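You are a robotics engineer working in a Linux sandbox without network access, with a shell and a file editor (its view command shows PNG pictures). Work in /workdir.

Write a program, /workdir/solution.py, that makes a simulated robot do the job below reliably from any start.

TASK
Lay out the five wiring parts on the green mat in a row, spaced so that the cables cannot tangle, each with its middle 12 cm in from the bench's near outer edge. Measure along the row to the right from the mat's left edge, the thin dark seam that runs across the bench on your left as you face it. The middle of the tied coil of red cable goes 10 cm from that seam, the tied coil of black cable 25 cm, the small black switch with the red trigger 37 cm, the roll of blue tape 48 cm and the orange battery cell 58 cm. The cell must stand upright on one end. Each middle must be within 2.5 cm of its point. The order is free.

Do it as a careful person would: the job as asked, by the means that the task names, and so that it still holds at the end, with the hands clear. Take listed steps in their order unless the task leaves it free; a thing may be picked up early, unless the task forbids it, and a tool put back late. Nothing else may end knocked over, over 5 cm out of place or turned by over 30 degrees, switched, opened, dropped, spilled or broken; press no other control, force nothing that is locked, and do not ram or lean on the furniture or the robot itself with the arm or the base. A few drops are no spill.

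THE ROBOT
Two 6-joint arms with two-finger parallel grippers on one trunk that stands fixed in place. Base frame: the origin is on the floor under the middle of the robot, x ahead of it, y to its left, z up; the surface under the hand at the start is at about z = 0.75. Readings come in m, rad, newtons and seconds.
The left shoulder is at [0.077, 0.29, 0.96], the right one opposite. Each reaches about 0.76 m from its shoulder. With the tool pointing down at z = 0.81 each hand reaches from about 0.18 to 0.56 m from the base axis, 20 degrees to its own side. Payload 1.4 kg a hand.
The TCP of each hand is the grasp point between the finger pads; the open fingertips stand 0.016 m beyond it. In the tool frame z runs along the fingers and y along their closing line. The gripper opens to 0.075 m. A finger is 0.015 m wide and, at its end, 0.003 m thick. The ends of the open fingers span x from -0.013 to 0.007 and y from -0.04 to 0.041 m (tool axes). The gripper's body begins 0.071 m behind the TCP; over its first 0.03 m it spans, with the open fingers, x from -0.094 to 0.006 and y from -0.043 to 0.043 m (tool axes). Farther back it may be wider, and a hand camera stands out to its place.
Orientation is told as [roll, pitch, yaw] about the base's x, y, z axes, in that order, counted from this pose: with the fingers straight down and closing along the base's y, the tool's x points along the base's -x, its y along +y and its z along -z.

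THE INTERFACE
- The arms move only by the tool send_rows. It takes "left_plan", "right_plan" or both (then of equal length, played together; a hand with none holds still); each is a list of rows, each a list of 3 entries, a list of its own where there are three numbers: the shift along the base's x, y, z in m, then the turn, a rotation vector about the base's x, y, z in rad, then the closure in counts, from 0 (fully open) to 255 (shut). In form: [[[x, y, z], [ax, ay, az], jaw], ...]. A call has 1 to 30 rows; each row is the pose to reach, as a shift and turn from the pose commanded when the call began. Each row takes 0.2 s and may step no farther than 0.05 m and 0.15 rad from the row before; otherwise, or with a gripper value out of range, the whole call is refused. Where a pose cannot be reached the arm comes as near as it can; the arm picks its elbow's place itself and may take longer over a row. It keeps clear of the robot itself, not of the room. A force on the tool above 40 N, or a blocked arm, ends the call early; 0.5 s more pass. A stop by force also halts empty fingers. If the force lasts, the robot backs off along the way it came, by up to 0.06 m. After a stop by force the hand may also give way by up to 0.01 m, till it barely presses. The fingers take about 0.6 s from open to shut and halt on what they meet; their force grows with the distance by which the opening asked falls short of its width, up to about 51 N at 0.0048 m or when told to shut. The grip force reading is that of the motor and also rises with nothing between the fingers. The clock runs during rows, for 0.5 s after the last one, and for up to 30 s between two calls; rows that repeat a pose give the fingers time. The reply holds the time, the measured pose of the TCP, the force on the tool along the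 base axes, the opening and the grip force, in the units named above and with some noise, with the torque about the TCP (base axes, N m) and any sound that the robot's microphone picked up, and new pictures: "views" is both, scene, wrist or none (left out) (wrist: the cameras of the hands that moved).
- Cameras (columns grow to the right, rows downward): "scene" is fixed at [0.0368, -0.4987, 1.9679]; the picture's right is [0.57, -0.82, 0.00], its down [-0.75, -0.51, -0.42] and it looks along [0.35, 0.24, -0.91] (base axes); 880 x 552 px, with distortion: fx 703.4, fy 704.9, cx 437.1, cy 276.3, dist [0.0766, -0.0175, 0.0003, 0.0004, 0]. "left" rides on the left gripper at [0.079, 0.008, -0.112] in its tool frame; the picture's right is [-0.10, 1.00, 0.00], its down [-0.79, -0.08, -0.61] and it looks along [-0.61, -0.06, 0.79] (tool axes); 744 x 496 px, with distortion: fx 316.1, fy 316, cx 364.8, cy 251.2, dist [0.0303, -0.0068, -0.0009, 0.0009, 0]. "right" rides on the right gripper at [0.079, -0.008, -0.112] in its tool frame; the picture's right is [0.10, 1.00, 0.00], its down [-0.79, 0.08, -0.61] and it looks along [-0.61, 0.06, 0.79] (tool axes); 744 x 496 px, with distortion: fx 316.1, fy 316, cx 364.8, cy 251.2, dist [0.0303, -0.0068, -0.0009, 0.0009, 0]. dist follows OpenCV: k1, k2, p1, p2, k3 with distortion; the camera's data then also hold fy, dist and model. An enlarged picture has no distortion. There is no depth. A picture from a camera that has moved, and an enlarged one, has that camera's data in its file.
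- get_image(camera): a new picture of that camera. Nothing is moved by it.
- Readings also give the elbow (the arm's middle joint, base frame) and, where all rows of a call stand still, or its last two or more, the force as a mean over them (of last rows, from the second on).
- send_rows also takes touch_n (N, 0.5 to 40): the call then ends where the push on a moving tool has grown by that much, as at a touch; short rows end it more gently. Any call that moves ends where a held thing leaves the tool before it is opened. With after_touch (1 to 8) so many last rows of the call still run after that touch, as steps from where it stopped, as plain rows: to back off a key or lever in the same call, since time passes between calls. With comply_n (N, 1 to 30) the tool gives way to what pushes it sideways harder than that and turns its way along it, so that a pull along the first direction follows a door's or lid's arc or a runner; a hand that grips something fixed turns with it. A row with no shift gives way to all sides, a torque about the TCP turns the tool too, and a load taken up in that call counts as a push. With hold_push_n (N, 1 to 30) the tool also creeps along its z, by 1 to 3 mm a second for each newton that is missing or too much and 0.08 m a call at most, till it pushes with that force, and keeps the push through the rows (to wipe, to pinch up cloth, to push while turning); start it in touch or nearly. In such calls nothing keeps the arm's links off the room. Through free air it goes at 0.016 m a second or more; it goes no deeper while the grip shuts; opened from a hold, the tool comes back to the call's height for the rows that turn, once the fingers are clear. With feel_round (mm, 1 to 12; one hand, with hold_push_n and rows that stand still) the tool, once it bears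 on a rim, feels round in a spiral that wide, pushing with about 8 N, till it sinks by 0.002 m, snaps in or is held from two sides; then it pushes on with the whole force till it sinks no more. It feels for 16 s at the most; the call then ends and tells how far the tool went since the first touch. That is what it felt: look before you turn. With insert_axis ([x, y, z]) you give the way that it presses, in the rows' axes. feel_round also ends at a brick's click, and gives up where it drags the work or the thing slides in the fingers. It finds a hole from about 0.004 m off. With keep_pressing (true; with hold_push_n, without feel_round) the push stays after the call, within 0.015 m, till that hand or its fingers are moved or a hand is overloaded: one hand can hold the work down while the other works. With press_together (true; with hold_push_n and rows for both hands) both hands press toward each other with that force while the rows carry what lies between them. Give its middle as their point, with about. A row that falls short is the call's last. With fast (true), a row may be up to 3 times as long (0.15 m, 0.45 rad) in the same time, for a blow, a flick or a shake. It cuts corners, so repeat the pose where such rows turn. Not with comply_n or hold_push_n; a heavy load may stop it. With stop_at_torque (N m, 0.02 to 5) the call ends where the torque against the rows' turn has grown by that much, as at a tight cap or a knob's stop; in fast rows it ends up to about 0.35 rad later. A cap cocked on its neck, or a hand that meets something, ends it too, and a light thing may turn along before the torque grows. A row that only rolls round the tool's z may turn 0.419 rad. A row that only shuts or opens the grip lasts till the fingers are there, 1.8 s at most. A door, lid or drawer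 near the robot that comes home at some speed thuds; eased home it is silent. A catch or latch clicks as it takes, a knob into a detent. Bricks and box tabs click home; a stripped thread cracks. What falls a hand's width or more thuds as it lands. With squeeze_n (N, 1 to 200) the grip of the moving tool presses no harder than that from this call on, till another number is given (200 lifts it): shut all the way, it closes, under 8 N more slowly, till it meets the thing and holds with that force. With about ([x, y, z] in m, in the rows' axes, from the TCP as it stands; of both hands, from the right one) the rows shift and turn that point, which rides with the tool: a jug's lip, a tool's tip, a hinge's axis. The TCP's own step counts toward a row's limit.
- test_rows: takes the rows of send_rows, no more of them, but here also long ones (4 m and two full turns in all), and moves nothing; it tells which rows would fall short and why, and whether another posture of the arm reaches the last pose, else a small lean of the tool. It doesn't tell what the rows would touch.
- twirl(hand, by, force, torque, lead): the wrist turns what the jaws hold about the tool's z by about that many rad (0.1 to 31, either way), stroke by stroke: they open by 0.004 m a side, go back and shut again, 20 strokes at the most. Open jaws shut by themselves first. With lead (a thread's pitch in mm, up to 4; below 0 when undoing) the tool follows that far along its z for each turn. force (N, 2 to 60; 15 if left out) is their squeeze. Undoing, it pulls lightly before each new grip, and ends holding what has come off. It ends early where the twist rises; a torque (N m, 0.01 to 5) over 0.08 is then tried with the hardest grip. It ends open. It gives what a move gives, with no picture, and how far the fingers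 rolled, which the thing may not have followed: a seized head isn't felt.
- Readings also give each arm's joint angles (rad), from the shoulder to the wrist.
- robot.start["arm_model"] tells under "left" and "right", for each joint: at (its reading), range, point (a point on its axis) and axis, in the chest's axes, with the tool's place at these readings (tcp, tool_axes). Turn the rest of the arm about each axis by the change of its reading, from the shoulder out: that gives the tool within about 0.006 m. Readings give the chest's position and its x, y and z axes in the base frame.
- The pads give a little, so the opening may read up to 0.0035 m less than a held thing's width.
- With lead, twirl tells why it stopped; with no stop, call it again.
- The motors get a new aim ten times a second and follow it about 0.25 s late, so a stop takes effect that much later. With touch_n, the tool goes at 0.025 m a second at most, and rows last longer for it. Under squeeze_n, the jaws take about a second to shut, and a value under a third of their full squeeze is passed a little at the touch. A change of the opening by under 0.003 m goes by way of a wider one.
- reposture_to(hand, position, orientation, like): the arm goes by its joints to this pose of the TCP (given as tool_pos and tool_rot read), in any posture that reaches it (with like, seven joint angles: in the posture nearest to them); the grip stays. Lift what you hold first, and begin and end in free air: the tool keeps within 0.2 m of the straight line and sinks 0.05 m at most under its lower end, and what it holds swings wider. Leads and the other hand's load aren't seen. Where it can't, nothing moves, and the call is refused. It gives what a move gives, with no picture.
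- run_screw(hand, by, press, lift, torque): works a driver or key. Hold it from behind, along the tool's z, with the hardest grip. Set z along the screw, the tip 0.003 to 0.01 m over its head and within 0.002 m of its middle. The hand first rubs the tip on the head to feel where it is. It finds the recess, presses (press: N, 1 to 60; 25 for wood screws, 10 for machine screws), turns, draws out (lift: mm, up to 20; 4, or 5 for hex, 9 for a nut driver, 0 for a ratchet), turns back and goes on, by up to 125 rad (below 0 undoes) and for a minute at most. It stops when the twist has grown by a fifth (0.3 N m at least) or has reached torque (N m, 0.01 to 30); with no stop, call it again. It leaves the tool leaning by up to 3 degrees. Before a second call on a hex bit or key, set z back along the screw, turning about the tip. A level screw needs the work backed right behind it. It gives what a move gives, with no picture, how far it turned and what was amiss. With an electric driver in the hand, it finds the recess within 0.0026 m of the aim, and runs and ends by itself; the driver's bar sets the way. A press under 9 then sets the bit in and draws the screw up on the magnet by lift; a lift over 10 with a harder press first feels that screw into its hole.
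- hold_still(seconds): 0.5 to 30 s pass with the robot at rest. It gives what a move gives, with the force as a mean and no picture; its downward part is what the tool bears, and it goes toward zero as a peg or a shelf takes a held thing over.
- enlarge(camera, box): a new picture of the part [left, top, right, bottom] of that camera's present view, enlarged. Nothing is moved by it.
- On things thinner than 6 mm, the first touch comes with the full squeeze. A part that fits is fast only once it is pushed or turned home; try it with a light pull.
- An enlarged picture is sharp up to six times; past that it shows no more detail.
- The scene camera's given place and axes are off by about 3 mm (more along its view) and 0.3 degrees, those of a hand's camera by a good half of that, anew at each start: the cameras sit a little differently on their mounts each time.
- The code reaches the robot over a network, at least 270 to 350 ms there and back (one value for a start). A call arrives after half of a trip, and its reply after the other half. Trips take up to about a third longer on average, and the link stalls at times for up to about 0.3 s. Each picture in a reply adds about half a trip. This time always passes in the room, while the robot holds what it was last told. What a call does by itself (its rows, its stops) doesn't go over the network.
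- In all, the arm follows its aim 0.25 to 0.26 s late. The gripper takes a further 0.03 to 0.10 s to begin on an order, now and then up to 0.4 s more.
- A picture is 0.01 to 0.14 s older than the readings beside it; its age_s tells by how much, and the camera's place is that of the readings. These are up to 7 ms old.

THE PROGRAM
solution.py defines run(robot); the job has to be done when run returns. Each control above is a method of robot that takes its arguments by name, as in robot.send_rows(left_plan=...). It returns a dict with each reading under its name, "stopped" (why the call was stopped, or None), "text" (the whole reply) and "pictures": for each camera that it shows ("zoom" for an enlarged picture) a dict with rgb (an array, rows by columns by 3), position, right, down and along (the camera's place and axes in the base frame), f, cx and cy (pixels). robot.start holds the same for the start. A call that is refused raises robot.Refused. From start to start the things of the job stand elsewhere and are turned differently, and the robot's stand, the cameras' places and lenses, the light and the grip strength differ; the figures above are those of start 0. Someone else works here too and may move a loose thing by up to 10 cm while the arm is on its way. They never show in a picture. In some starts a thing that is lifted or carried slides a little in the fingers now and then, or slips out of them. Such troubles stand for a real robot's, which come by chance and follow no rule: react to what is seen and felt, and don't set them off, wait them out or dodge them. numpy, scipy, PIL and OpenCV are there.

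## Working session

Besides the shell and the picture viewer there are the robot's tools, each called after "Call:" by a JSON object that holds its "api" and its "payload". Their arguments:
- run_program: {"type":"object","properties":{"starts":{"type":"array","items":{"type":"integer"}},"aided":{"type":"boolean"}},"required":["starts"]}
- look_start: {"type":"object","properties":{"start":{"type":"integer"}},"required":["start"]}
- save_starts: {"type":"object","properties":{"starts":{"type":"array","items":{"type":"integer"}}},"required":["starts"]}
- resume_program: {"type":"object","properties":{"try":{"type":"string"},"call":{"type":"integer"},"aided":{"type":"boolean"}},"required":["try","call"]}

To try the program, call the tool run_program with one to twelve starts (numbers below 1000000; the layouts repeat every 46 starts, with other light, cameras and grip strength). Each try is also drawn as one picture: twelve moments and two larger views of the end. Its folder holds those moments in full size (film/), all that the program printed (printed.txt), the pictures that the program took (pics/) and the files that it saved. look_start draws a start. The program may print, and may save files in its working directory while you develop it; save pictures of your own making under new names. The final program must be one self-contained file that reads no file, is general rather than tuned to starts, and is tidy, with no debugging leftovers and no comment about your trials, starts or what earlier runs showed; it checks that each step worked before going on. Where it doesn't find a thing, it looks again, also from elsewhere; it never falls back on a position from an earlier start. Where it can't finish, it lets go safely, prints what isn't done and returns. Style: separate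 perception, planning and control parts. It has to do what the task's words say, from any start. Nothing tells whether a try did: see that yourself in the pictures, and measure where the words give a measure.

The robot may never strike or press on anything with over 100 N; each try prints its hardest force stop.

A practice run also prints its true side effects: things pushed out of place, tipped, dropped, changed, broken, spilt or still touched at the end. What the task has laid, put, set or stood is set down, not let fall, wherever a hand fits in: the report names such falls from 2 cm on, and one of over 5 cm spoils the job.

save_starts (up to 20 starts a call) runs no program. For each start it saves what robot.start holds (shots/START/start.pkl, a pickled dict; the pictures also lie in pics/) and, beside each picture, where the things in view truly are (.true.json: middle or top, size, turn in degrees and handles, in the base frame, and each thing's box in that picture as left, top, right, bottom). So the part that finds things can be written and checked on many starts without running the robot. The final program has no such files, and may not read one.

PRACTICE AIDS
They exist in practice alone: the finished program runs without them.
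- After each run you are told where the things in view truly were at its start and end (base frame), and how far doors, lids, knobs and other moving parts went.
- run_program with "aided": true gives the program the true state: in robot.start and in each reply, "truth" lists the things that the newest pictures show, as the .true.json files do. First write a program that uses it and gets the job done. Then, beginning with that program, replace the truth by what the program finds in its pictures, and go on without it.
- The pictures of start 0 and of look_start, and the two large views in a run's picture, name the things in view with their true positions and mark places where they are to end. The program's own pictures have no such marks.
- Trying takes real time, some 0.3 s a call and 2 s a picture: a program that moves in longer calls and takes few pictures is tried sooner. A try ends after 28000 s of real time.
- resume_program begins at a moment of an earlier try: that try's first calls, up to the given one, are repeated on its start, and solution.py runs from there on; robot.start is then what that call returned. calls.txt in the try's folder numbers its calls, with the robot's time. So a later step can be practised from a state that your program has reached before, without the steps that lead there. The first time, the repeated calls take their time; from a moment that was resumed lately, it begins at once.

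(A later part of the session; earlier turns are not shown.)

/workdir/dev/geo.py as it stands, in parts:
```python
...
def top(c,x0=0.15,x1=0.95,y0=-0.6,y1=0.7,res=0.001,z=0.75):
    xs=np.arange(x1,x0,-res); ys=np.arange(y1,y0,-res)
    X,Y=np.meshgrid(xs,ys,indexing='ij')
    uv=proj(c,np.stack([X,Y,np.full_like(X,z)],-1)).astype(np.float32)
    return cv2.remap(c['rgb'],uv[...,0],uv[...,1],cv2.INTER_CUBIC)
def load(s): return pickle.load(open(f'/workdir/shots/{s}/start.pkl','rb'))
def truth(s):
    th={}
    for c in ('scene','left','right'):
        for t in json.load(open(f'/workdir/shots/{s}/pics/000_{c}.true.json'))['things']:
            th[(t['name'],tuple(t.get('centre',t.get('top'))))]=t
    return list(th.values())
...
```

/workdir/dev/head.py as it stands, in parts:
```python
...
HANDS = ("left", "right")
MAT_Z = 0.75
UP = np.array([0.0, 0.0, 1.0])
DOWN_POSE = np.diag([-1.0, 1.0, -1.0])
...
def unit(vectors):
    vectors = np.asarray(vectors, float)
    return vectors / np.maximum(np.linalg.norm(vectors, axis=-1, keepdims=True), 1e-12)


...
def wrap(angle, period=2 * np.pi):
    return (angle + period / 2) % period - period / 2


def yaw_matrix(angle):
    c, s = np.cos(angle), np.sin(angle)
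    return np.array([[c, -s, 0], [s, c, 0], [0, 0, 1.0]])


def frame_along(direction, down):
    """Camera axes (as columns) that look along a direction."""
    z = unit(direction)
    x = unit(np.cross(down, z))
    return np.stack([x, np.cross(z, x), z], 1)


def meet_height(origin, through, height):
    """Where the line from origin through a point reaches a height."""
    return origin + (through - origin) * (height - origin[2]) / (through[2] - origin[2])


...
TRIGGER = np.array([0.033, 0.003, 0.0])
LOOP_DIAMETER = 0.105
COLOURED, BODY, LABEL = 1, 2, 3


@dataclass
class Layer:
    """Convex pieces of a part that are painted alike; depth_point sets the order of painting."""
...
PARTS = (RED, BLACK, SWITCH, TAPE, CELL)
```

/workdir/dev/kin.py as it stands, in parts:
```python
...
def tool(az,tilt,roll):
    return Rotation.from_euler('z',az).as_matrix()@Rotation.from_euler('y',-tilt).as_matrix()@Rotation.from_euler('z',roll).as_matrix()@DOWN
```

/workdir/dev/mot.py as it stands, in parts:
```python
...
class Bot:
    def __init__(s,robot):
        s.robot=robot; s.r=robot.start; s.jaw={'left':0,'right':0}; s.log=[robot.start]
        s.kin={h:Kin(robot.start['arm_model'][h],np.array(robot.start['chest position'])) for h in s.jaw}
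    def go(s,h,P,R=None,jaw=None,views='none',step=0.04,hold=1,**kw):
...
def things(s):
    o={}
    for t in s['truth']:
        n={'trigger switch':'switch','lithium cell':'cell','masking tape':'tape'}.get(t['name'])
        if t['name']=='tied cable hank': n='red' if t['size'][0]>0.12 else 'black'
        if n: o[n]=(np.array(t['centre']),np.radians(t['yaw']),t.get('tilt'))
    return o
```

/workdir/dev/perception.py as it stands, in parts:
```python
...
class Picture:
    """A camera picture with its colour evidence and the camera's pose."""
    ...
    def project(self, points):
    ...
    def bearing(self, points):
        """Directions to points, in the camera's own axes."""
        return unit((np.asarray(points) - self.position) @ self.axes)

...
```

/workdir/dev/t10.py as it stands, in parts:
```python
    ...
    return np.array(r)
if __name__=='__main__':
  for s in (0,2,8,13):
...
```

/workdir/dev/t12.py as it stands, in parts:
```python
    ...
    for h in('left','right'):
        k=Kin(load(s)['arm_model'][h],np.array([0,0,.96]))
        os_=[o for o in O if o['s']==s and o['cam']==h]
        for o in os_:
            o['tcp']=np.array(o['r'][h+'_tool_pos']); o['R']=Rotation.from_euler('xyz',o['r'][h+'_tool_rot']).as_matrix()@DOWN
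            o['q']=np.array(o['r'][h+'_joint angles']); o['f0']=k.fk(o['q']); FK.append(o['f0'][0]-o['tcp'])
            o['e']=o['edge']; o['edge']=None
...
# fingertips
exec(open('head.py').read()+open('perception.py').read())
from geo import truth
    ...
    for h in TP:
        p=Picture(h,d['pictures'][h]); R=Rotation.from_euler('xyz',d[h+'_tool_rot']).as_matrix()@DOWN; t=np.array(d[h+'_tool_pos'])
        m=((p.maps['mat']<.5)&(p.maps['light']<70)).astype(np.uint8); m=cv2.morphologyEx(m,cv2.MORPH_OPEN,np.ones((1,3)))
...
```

View /workdir/start0/pics/000_scene.png

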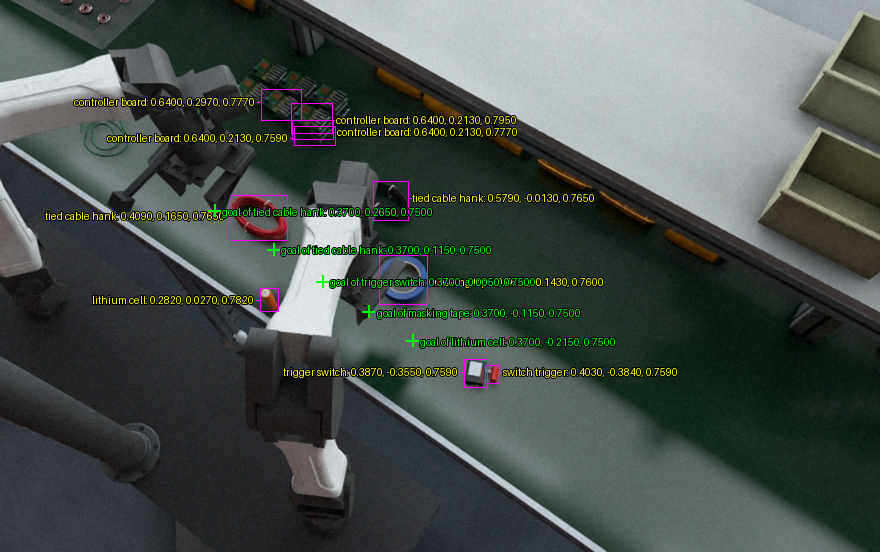

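```bash
cd /workdir/dev; cat > t13.py <<'E'
from geo import *
from mot import things
import pickle
LAY={}
for s in range(20):
    tr=truth(s); T=things({'truth':tr}); m=[t for t in tr if 'mat' in t['name']][0]['top']; ex=m[0]-.25; sy=m[1]+.581
    B=np.array([t['centre'][:2] for t in tr if 'board' in t['name']])
    d=lambda p:min(np.hypot(p[0]-.06,p[1]-.3),np.hypot(p[0]-.06,p[1]+.3))
    print(s,'ex %.2f sy %.3f z %.3f'%(ex,sy,m[2]),' '.join('%s(%.2f,%.2f|%.2f)'%(n[:2],T[n][0][0]-ex,T[n][0][1]-sy,d(T[n][0])) for n in('red','black','switch','tape','cell') if n in T),'B',(B.min(0)-[ex,sy]).round(2) if len(B) else '',(B.max(0)-[ex,sy]).round(2) if len(B) else '')
    LAY[s]=(ex,sy,T)
pickle.dump(LAY,open('lay.pkl','wb'))
print([t for t in truth(0) if 'board' in t['name']][0]); print({t['name'] for s in range(20) for t in truth(s)})
E
python t13.py
```

```text
0 ex 0.25 sy 0.365 z 0.750 re(0.16,-0.20|0.37) bl(0.33,-0.38|0.59) sw(0.14,-0.72|0.33) ta(0.21,-0.51|0.43) ce(0.03,-0.34|0.35) B [ 0.39 -0.15] [ 0.39 -0.07]
1 ex 0.30 sy 0.315 z 0.750 re(0.21,-0.08|0.46) bl(0.43,-0.21|0.69) sw(0.08,-0.68|0.33) ta(0.40,-0.50|0.65) ce(0.06,-0.19|0.34) B  
2 ex 0.30 sy 0.265 z 0.750 re(0.19,-0.21|0.50) bl(0.32,-0.32|0.61) sw(0.06,-0.54|0.30) ta(0.28,-0.55|0.52) ce(0.01,-0.44|0.28) B  
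3 ex 0.25 sy 0.465 z 0.750 re(0.29,-0.36|0.52) bl(0.45,-0.36|0.67) sw(0.07,-0.76|0.26) ta(0.39,-0.61|0.60) ce(0.04,-0.39|0.32) B [ 0.39 -0.18] [ 0.39 -0.18]
4 ex 0.25 sy 0.265 z 0.750 re(0.28,-0.06|0.47) bl(0.44,-0.15|0.66) sw(0.02,-0.61|0.22) ta(0.39,-0.42|0.60) ce(0.02,-0.15|0.28) B  
5 ex 0.25 sy 0.315 z 0.750 re(0.27,-0.03|0.46) bl(0.44,-0.19|0.65) sw(0.08,-0.69|0.28) ta(0.33,-0.49|0.54) ce(0.10,-0.20|0.34) B [ 0.39 -0.03] [ 0.39 -0.03]
6 ex 0.25 sy 0.265 z 0.750 re(0.22,-0.07|0.42) bl(0.35,-0.20|0.59) sw(0.13,-0.51|0.32) ta(0.26,-0.50|0.45) ce(0.02,-0.47|0.23) B [ 0.39 -0.05] [ 0.39 -0.05]
7 ex 0.30 sy 0.315 z 0.750 re(0.21,-0.04|0.45) bl(0.45,-0.27|0.73) sw(0.07,-0.46|0.35) ta(0.29,-0.32|0.60) ce(0.06,-0.40|0.37) B  
8 ex 0.30 sy 0.315 z 0.750 re(0.28,-0.06|0.52) bl(0.36,-0.24|0.65) sw(0.15,-0.56|0.40) ta(0.37,-0.48|0.62) ce(0.13,-0.26|0.44) B  
9 ex 0.30 sy 0.315 z 0.750 re(0.18,-0.14|0.44) bl(0.39,-0.27|0.67) sw(0.09,-0.72|0.35) ta(0.36,-0.53|0.61) ce(0.18,-0.40|0.47) B  
10 ex 0.30 sy 0.315 z 0.750 re(0.21,-0.17|0.48) bl(0.38,-0.37|0.67) sw(0.08,-0.54|0.33) ta(0.33,-0.56|0.57) ce(0.02,-0.55|0.27) B [ 0.39 -0.14] [ 0.39 -0.06]
11 ex 0.30 sy 0.315 z 0.750 re(0.18,-0.15|0.44) bl(0.40,-0.31|0.71) sw(0.13,-0.73|0.39) ta(0.27,-0.64|0.51) ce(0.02,-0.39|0.34) B  
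12 ex 0.30 sy 0.315 z 0.750 re(0.26,-0.23|0.55) bl(0.39,-0.30|0.69) sw(0.16,-0.61|0.40) ta(0.34,-0.49|0.60) ce(0.11,-0.49|0.37) B [ 0.39 -0.18] [ 0.39 -0.09]
13 ex 0.25 sy 0.365 z 0.750 re(0.16,-0.16|0.37) bl(0.43,-0.26|0.65) sw(0.05,-0.50|0.29) ta(0.26,-0.47|0.49) ce(0.19,-0.35|0.48) B [ 0.39 -0.04] [ 0.39 -0.04]
14 ex 0.25 sy 0.315 z 0.750 re(0.30,-0.11|0.50) bl(0.28,-0.27|0.54) sw(0.10,-0.67|0.30) ta(0.30,-0.47|0.51) ce(0.05,-0.29|0.37) B [ 0.39 -0.11] [ 0.45 -0.02]
15 ex 0.25 sy 0.265 z 0.750 re(0.25,-0.09|0.46) bl(0.46,-0.23|0.70) sw(0.05,-0.54|0.24) ta(0.38,-0.42|0.59) ce(0.18,-0.40|0.41) B  
16 ex 0.35 sy 0.365 z 0.750 re(0.24,-0.02|0.53) bl(0.41,-0.24|0.72) sw(0.18,-0.41|0.53) ta(0.35,-0.48|0.67) ce(0.23,-0.27|0.56) B  
17 ex 0.35 sy 0.315 z 0.750 re(0.19,-0.15|0.50) bl(0.20,-0.40|0.54) sw(0.07,-0.74|0.38) ta(0.41,-0.53|0.70) ce(0.05,-0.28|0.43) B  
18 ex 0.25 sy 0.265 z 0.750 re(0.35,-0.04|0.55) bl(0.37,-0.24|0.63) sw(0.07,-0.61|0.27) ta(0.35,-0.50|0.55) ce(0.14,-0.17|0.38) B  
19 ex 0.25 sy 0.365 z 0.750 re(0.17,-0.15|0.37) bl(0.33,-0.31|0.57) sw(0.11,-0.57|0.32) ta(0.36,-0.52|0.57) ce(0.09,-0.43|0.37) B [ 0.39 -0.13] [ 0.45 -0.04]
{'name': 'controller board', 'centre': [0.64, 0.213, 0.795], 'size': [0.07, 0.046, 0.018], 'yaw': 95.0, 'tilt': 0, 'foot_top_z': [0.786, 0.804]}
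{'trigger switch', 'yellow line second back mat', 'green harness wire', 'lithium cell', 'controller board', 'switch trigger', 'tied cable hank', 'masking tape'}
```

```bash
cd /workdir/dev; cat > t14.py <<'E'
from geo import *
import pickle
LAY=pickle.load(open('lay.pkl','rb')); tiles=[]
for s in range(20):
    d=load(s); ex,sy,T=LAY[s]; row=[]
    im=top(d['pictures']['left'],ex+.2,ex+.62,sy-.42,sy+.25,.0022,.765)
    im=np.clip((im/255.)**.6*300,0,255).astype(np.uint8)
    im=cv2.resize(im,(300,190)); cv2.putText(im,str(s),(3,15),0,.5,(255,255,0),1); tiles.append(im)
cv2.imwrite('b1.png',np.vstack([np.hstack(tiles[i:i+4]) for i in range(0,20,4)])[...,::-1])
E
python t14.py; ls -la b1.png
```

```text
-rw-r--r-- 1 agent agent 1791124 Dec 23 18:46 b1.png
```

View /workdir/dev/b1.png

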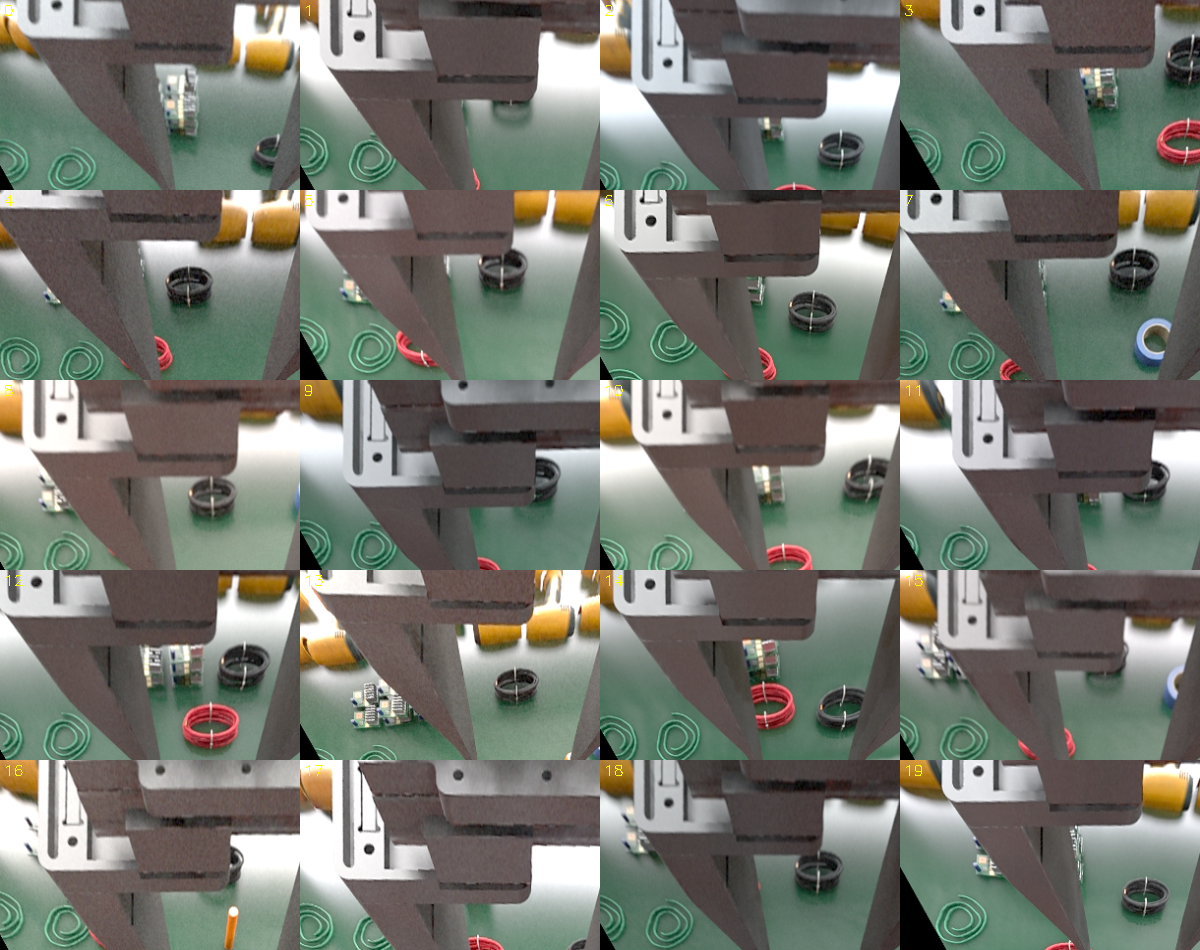

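```bash
cd /workdir/dev
python - <<'E'
s=open('head.py').read()
s=s.replace('''def frame_along(direction, down):''','''def make_pose(place, axes=np.eye(3)):
    """One or many poses as 4 x 4 matrices."""
    place, axes = np.asarray(place, float), np.asarray(axes, float)
    pose = np.zeros(np.broadcast_shapes(place.shape[:-1], axes.shape[:-2]) + (4, 4))
    pose[..., :3, :3], pose[..., :3, 3], pose[..., 3, 3] = axes, place, 1
    return pose


def shifted(pose, shift):
    return make_pose(pose[..., :3, 3] + shift, pose[..., :3, :3])


def transform(pose, points):
    return points @ np.swapaxes(pose[..., :3, :3], -1, -2) + pose[..., None, :3, 3]


def rotation(vector):
    vector = np.asarray(vector, float)
    return Rotation.from_rotvec(vector.reshape(-1, 3)).as_matrix().reshape(vector.shape + (3,))


def pose_step(start, end):
    """The shift and the rotation vector that lead from one pose to another."""
    return end[:3, 3] - start[:3, 3], Rotation.from_matrix(end[:3, :3] @ start[:3, :3].T).as_rotvec()


def signed_angle(a, b, axis):
    return np.arctan2(np.sum(np.cross(a, b) * axis, -1), np.sum(a * b, -1))


def frame_along(direction, down):''')
s=s.replace('''LOOP_DIAMETER = 0.105
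''','''
# Bench coordinates start where the seam meets the near edge: x goes in, y to the left. The seam itself doesn't
# show in the cameras, so it is placed from the three loops of green wire that are fixed beside it.
LOOPS = np.array([(0.264, 0.104, 0.002), (0.138, 0.193, 0.002), (0.275, 0.257, 0.002)])
LOOP_DIAMETER = 0.105
''')
s=s.replace("@dataclass\nclass Part:","@dataclass(eq=False)\nclass Part:")
open('head.py','w').write(s)
E
cat > kinematics.py <<'E'
# ----------------------------------------------------------------------------
# Arm kinematics
# ----------------------------------------------------------------------------

JOINTS = [0, 1, 3, 4, 5, 6]


def tool_axes(heading, tilt, roll):
    """The tool's axes when it leans forward by tilt along a heading and is rolled about its length."""
    angles = np.stack(np.broadcast_arrays(heading, -np.asarray(tilt), roll), -1)
    return Rotation.from_euler("ZYZ", angles.reshape(-1, 3)).as_matrix().reshape(angles.shape + (3,)) @ DOWN_POSE


class Arm:
    """One arm: a turning base, three parallel joints, a wrist swing and a roll."""

    def __init__(self, model, chest):
        self.home, self.limits = np.array(model["at"])[JOINTS], np.array(model["range"])[JOINTS]
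        self.points = transform(chest, np.array(model["point"])[JOINTS])
        self.axes = unit(np.array(model["axis"])[JOINTS] @ chest[:3, :3].T)
        self.tool = chest @ make_pose(model["tcp"], Rotation.from_matrix(np.transpose(model["tool_axes"])).as_matrix())
        self.base, shoulder, elbow, wrist, swing, roll = self.points
        along = np.linalg.lstsq(self.axes[4:].T, roll - swing, rcond=None)[0][0]
        centre = swing + along * self.axes[4]
        self.centre_in_tool = (centre - self.tool[:3, 3]) @ self.tool[:3, :3]
        outward = unit((wrist - self.base) * [1, 1, 0])
        self.shoulder_out, self.shoulder_z = (shoulder - self.base) @ outward, shoulder[2]
        self.lengths = np.linalg.norm([elbow - shoulder, wrist - elbow, centre - wrist], axis=1)
        self.home_angles = self.link_angles(self.tool)[0]
        side = np.cross(UP, outward)
        senses = [UP, side, side, side, np.cross(side, centre - wrist), self.tool[:3, 2]]
        self.signs = np.sign(np.sum(self.axes * senses, 1))

    def links(self, joints):
        """How each link has moved from the model's posture."""
        turns = rotation((joints - self.home)[..., None] * self.axes)
        links = make_pose(self.points - np.einsum("...jab,jb->...ja", turns, self.points), turns)
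        for joint in range(1, 6):
            links[..., joint, :, :] = links[..., joint - 1, :, :] @ links[..., joint, :, :]
        return links

    def forward(self, joints):
        return self.links(joints)[..., -1, :, :] @ self.tool

    def levers(self, joints):
        """The lever of the hand's weight about each joint."""
        links = self.links(joints)
        axes = np.einsum("...jab,jb->...ja", links[..., :3, :3], self.axes)
        points = np.einsum("...jab,jb->...ja", links[..., :3, :3], self.points) + links[..., :3, 3]
        hand = transform(links[..., -1, :, :] @ self.tool, 0.7 * self.centre_in_tool[None])
        return np.sum(axes * np.cross(UP, hand - points), -1)

    def link_angles(self, poses):
        """Angles between the links, the stretch that is left, and shoulder, elbow, wrist and wrist centre."""
        centre, pointing = transform(poses, self.centre_in_tool[None])[..., 0, :], poses[..., :3, 2]
        outward = unit((centre - self.base) * [1, 1, 0])
        side = np.cross(UP, outward)
        last = unit(pointing - side * np.sum(pointing * side, -1, keepdims=True))
        shoulder = np.append(self.base[:2], self.shoulder_z) + outward * self.shoulder_out
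        wrist = centre - self.lengths[2] * last
        span, chord = np.linalg.norm(wrist - shoulder, axis=-1, keepdims=True), unit(wrist - shoulder)
        upper_length, lower_length = self.lengths[:2]
        rise = np.arccos(np.clip((upper_length ** 2 + span ** 2 - lower_length ** 2) / (2 * upper_length * span), -1, 1))
        upper = chord * np.cos(rise) - np.cross(side, chord) * np.sin(rise)
        elbow = shoulder + upper_length * upper
        lower, swing = unit(wrist - elbow), np.cross(side, last)
        angles = np.stack([np.arctan2(outward[..., 1], outward[..., 0]), signed_angle(UP, upper, side),
                           signed_angle(upper, lower, side), signed_angle(lower, last, side),
                           signed_angle(last, pointing, swing), signed_angle(swing, poses[..., :3, 0], pointing)], -1)
        return angles, upper_length + lower_length - span[..., 0], np.stack([shoulder, elbow, wrist, centre], -2)

    def inverse(self, poses):
        """Joint angles for poses, and the stretch that is left there."""
        angles, stretch, _ = self.link_angles(poses)
        return self.home + self.signs * wrap(angles - self.home_angles), stretch


E
cat > estimation.py <<'E'
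# ----------------------------------------------------------------------------
# Estimation: the arms' and cameras' errors, the bench and the parts, from all pictures together
# ----------------------------------------------------------------------------

# Expected value and spread of each group of unknowns.
MOUNT_SPREAD = [0.002, 0.002, 0.004, 0.005, 0.005, 0.005]
PRIORS = {("scene", "mount"): (0, [0.003, 0.003, 0.008, 0.005, 0.005, 0.005]), "bench": ([0.3, 0.35, 0], [0.2, 0.5, 0.1])}
for _hand in HANDS:
    PRIORS[_hand, "joints"] = (0, [0.015, 0.015, 0.015, 0.045, 0.045, 0.045])
    PRIORS[_hand, "sag"] = (0, [1e-4, 0.03, 0.03, 0.05, 0.05, 1e-4])
    PRIORS[_hand, "shift"] = (0, [0.008, 0.008, 0.008])
    PRIORS[_hand, "mount"] = (0, MOUNT_SPREAD)


@dataclass
class Shot:
    """Where a camera was said to be: in the tool's frame with the arm's joints, or in the base frame."""
    camera: str
    mount: np.ndarray
    joints: np.ndarray = None


@dataclass
class Bearing:
    """The direction in which a shot shows a target: a spot's number, ("loop", number) or "edge"."""
    shot: int
    target: object
    direction: np.ndarray
    spread: float


class Calibration:
    """A robust least-squares fit of all unknowns to all bearings."""

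    def __init__(self, arms):
        self.arms, self.shots, self.bearings, self.heights = arms, [], [], []
        self.slots, self.mean, self.spread, self.values = {}, np.zeros(0), np.zeros(0), np.zeros(0)
        for key, (mean, spread) in PRIORS.items():
            self.add_unknown(key, mean, spread)

    def add_unknown(self, key, mean, spread):
        mean = np.zeros(len(spread)) + mean
        self.slots[key] = slice(len(self.values), len(self.values) + len(mean))
        self.mean, self.values = np.append(self.mean, mean), np.append(self.values, mean)
        self.spread = np.append(self.spread, spread)

    def __getitem__(self, key):
        return self.values[self.slots[key]]

    def add_spot(self, centre):
        """Start a place at which a part rests; gives its number."""
        self.add_unknown(len(self.heights), centre[:2], [0.2, 0.2])
        self.heights.append(centre[2])
        return len(self.heights) - 1

    def spot(self, number):
        return np.append(self[number], self.heights[number])

    @property
    def bench(self):
        x, y, yaw = self["bench"]
        return make_pose([x, y, MAT_Z], yaw_matrix(yaw))

    def joint_errors(self, hand, joints):
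        arm = self.arms[hand]
        return self[hand, "joints"] + self[hand, "sag"] * (arm.levers(joints) - arm.levers(arm.home))

    def base_shift(self, hand):
        arm = self.arms[hand]
        return self[hand, "shift"] + (arm.tool - arm.forward(arm.home + self[hand, "joints"]))[:3, 3]

    def true_pose(self, hand, joints):
        """Where the tool really is at these joint readings."""
        return shifted(self.arms[hand].forward(joints + self.joint_errors(hand, joints)), self.base_shift(hand))

    def joints_for(self, hand, poses):
        """The joint readings at which the tool really is at these poses, and the stretch left."""
        joints, stretch = self.arms[hand].inverse(shifted(poses, -self.base_shift(hand)))
        return joints - self.joint_errors(hand, joints - self[hand, "joints"]), stretch

    def camera_poses(self, shots):
        """The true poses of one camera's shots."""
        camera = shots[0].camera
        error = self[camera, "mount"]
        poses = np.array([shot.mount for shot in shots]) @ make_pose(error[:3], rotation(error[3:]))
        return self.true_pose(camera, np.array([shot.joints for shot in shots])) @ poses if camera in HANDS else poses

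    def misfits(self):
        """For each bearing, how far it is from the model's, in units of its spread."""
        poses = np.zeros((len(self.shots), 4, 4))
        for camera in {shot.camera for shot in self.shots}:
            numbers = [number for number, shot in enumerate(self.shots) if shot.camera == camera]
            poses[numbers] = self.camera_poses([self.shots[number] for number in numbers])
        bench = self.bench
        places = {number: self.spot(number) for number in range(len(self.heights))}
        places.update({("loop", number): place for number, place in enumerate(transform(bench, LOOPS))})
        places["edge"] = bench[:3, 3]
        poses = poses[[bearing.shot for bearing in self.bearings]]
        seen = np.einsum("nab,nb->na", poses[:, :3, :3], [bearing.direction for bearing in self.bearings])
        rays = np.array([places[bearing.target] for bearing in self.bearings]) - poses[:, :3, 3]
        normals = unit(np.cross(bench[:3, 1], rays))
        on_edge = np.array([[bearing.target == "edge"] for bearing in self.bearings])
        errors = np.where(on_edge, normals * np.sum(normals * seen, 1, keepdims=True), unit(rays) - seen)
        return errors / [[bearing.spread] for bearing in self.bearings]

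    def solve(self, tolerances=(2.5, 2.5)):
        """Gauss-Newton steps; a bearing counts the less the farther it is beyond the step's tolerance."""
        for tolerance in tolerances if self.bearings else ():
            misfits = self.misfits()
            weights = 1 / np.sqrt(1 + np.sum(misfits ** 2, 1, keepdims=True) / tolerance ** 2)
            slopes = np.zeros((misfits.size, len(self.values)))
            for index in range(len(self.values)):
                self.values[index] += 1e-5
                slopes[:, index] = (weights * (self.misfits() - misfits)).ravel() / 1e-5
                self.values[index] -= 1e-5
            normal = slopes.T @ slopes + np.diag(self.spread ** -2.0)
            gradient = slopes.T @ (weights * misfits).ravel() + (self.values - self.mean) / self.spread ** 2
            self.values -= np.linalg.solve(normal, gradient)


E
cat > t15.py <<'E'
import pickle,sys,time
exec(''.join(open(f+'.py').read() for f in('head','kinematics','perception','estimation')))
from geo import load
np.set_printoptions(precision=4,suppress=True,linewidth=150)
O=pickle.load(open('obs.pkl','rb')); NM=['red','black','switch','tape','cell']
def read_pose(r,h): return make_pose(r[h+'_tool_pos'],Rotation.from_euler('xyz',r[h+'_tool_rot']).as_matrix()@DOWN_POSE)
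def build(s,known,keep=lambda o:True):
    d=load(s); arms={h:Arm(d['arm_model'][h],make_pose(d['chest position'])) for h in HANDS}
    C=Calibration(arms); os_=[o for o in O if o['s']==s and keep(o)]; T=os_[0]['T']; ex,sy=os_[0]['ex'],os_[0]['sy']
    for n in NM:
        i=C.add_spot(T[n][0]+(0 if known else np.array([.02,-.02,0])))
        if known: C.spread[C.slots[i]]=5e-4
    if known: C.mean[C.slots['bench']]=[ex,sy,0]; C.spread[C.slots['bench']]=1e-3
    C.values[C.slots['bench']]=[ex,sy,0]
    for o in os_:
        h=o['cam']; cam=make_pose(o['pos'],o['axes'])
        C.shots.append(Shot(h,np.linalg.inv(read_pose(o['r'],h))@cam,np.array(o['r'][h+'_joint angles'])[JOINTS]) if h in HANDS else Shot(h,cam)); k=len(C.shots)-1
        for n,v in o['obs'].items(): C.bearings.append(Bearing(k,NM.index(n),v[0],np.hypot(.002,.001/np.linalg.norm(v[1]-o['pos']))))
        if o['edge'] is not None:
            for b in o['edge']: C.bearings.append(Bearing(k,'edge',b,.004))
    C.solve((100,30,10,5,2.5))
    for k,o in enumerate(os_):
        P=C.camera_poses([C.shots[k]])[0]
        for b,_ in o['loops']:
            p=meet_height(P[:3,3],P[:3,3]+P[:3,:3]@b,.752); dd=np.linalg.norm(LOOPS[:,:2]+[ex,sy]-p[:2],axis=1)
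            if dd.min()<.04: C.bearings.append(Bearing(k,('loop',int(dd.argmin())),b,np.hypot(.002,.003/np.linalg.norm(p-P[:3,3]))))
    t=time.time(); C.solve((10,5,2.5,2.5)); C.dt=time.time()-t
    return C,T,ex,sy
if __name__=='__main__':
  for s in(0,2,8,13):
    C,T,ex,sy=build(s,True); m=np.linalg.norm(C.misfits(),axis=1); print(s,len(m),'misfit',np.percentile(m,[50,90]),C.dt,'scene',C['scene','mount'])
    for h in HANDS: print('  ',h,np.degrees(C[h,'joints']).round(1),'sag',C[h,'sag'][1:5].round(3),'shift',C[h,'shift']*1000//1,'mount',(C[h,'mount']*1000).round(1))
    a=C.arms['left']; q=np.array([s_.joints for s_ in C.shots if s_.camera=='left']); P=C.true_pose('left',q); print('   roundtrip',np.abs(C.joints_for('left',P)[0]-q).max())
    rng=np.random.default_rng(0)
    for rep in range(3):
        ks=set(rng.choice(np.arange(1,29),12,replace=False))|{0}
        D,_,_,_=build(s,False,lambda o:o['k'] in ks); out=[]
        for h in HANDS:   # hand-to-part and hand-to-goal error against the calibration with known places
            e=[]
            for p_est,p_true in [(D.spot(i),T[n][0]) for i,n in enumerate(NM)]+[(transform(D.bench,np.array([[.12,-p.from_seam,.02]]))[0],np.array([ex+.12,sy-p.from_seam,.77])) for p in PARTS]:
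                v=p_true-C.arms[h].base; P=make_pose(p_est,tool_axes(np.arctan2(v[1],v[0]),.4,0.)); q,st=D.joints_for(h,P)
                if st>0: e.append(C.true_pose(h,q)[:3,3]-p_true)
            out.append((np.abs(e).max(0)*1000).round(0))
        print('   subset',out,'bench',D['bench']-[ex,sy,0])
E
python t15.py
```

```text
0 147 misfit [0.6543 1.4115] 0.14849424362182617 scene [ 0.0019  0.0006 -0.0024 -0.0019  0.007   0.0006]
   left [ 0.5  0.3 -0.6 -3.6  0.7  2.8] sag [ 0.035 -0.011 -0.011  0.022] shift [ 0. -9. -2.] mount [ 1.   1.5 -4.3 -4.9 -0.  -1.9]
   right [-0.5 -0.4  0.4 -0.8 -2.1 -1.6] sag [ 0.023 -0.004  0.019  0.005] shift [-1.  0. -4.] mount [ 0.2  2.2 -0.3 -5.2  0.8 -0.2]
   roundtrip 0.00035191305747961366
   subset [array([2., 3., 5.]), array([1., 6., 6.])] bench [-0.0017  0.0099  0.0015]
   subset [array([1., 2., 8.]), array([1., 3., 3.])] bench [-0.0009  0.0088  0.0003]
   subset [array([3., 2., 2.]), array([1., 5., 3.])] bench [-0.0008  0.0102  0.0014]
2 163 misfit [0.7233 1.711 ] 0.15016865730285645 scene [ 0.001   0.0006 -0.003  -0.0015  0.0047 -0.0027]
   left [ 0.9  0.4 -0.6 -2.8  1.4 -2.4] sag [ 0.014 -0.017  0.006  0.015] shift [ -3. -10.  -2.] mount [ 0.2  1.8 -5.9  0.7 -0.4  0. ]
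   right [ 0.1 -0.1  0.4  2.5  0.1  1. ] sag [ 0.025  0.005  0.045 -0.008] shift [ 1. -4. -3.] mount [ 0.9 -0.  -0.8 -7.9 -2.7 -2.7]
   roundtrip 0.00015199133651999652
   subset [array([3., 4., 6.]), array([5., 1., 4.])] bench [-0.0021  0.0047 -0.0021]
   subset [array([1., 3., 3.]), array([2., 3., 0.])] bench [-0.0037  0.0057  0.0003]
   subset [array([1., 1., 4.]), array([1., 3., 3.])] bench [-0.003   0.0074 -0.0006]
8 160 misfit [0.8711 2.2372] 0.1553335189819336 scene [ 0.0002  0.     -0.0069  0.0024  0.002  -0.0002]
   left [ 0.1 -0.3 -0.2  0.7 -0.3 -2.8] sag [ 0.02  -0.008 -0.002 -0.006] shift [ 0.  1. -1.] mount [ 0.1  1.  -4.7 -5.3  1.3  1.6]
   right [ 0.8 -1.1  0.9  3.2  3.5 -0.2] sag [ 0.019 -0.     0.035 -0.024] shift [ 3. -8. -7.] mount [-1.  -0.2 -2.9 -8.6  1.6  2. ]
   roundtrip 0.0003457223931151443
   subset [array([1., 3., 5.]), array([2., 2., 3.])] bench [-0.0025  0.0039 -0.0027]
   subset [array([5., 7., 1.]), array([2., 2., 1.])] bench [-0.0017  0.0052 -0.0023]
   subset [array([3., 4., 2.]), array([2., 6., 3.])] bench [-0.0019  0.0076 -0.003 ]
13 159 misfit [0.5176 1.303 ] 0.1502072811126709 scene [ 0.0008  0.     -0.0013  0.0004  0.0035 -0.0013]
   left [ 1.5 -0.3 -0.7 -2.7  4.3 -3.1] sag [ 0.033 -0.014  0.012  0.013] shift [ 1. -7. -3.] mount [ 1.   0.8 -2.8 -3.3 -3.5 -3. ]
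   right [ 0.1 -0.2  0.3  3.6  0.5  2.9] sag [0.016 0.023 0.078 0.009] shift [ 2. -8. -2.] mount [-1.4  1.3 -8.  -2.9 -0.4  1.7]
   roundtrip 0.00029245403764543987
   subset [array([1., 1., 2.]), array([3., 7., 6.])] bench [-0.0034  0.0084  0.0017]
   subset [array([3., 3., 4.]), array([2., 5., 4.])] bench [-0.0043  0.0073  0.0034]
   subset [array([5., 3., 4.]), array([1., 4., 0.])] bench [-0.0046  0.0076  0.0046]
```

```bash
cd /workdir/dev; cat > t16.py <<'E'
from t15 import *
def tips(pics):
    m=np.median([p.maps['mat'] for p in pics],0); l=np.median([p.maps['light'] for p in pics],0)
    return m,l
tiles=[]
for s in(0,2,8,13):
    L=pickle.load(open(f'../runs/005_start{s}/log.pkl','rb')); C,T,ex,sy=build(s,True)
    for h in HANDS:
        pics=[Picture(h,r['pictures'][h]) for r in L if h in r['pictures']]
        med=np.median([p.rgb for p in pics],0).astype(np.uint8)
        sh=[x for x in C.shots if x.camera==h][0]; p=pics[0]; row=[]
        for sg in(-1,1):
            X=np.array([0.005,sg*.0398,.016]); uv=[]
            for e in (np.zeros(6),C[h,'mount']):
                M=sh.mount@make_pose(e[:3],rotation(e[3:])); p.position,p.axes=M[:3,3],M[:3,:3]; uv.append(p.project(X))
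            u,v=uv[0].astype(int); w=cv2.resize(med[v-18:v+18,u-18:u+18],None,fx=4,fy=4,interpolation=cv2.INTER_CUBIC); w=np.clip((w/255.)**.6*330,0,255).astype(np.uint8)
            for q,c in zip(uv,((255,0,0),(255,255,0))): cv2.circle(w,tuple(((q-[u-18,v-18]+.5)*4).astype(int).tolist()),2,c,-1)
            row.append(w)
        tiles.append(np.hstack(row))
cv2.imwrite('b2.png',np.vstack([np.hstack(tiles[:4]),np.hstack(tiles[4:])])[...,::-1])
E
python t16.py; ls -la b2.png
```

```text
-rw-r--r-- 1 agent agent 341206 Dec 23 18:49 b2.png
```

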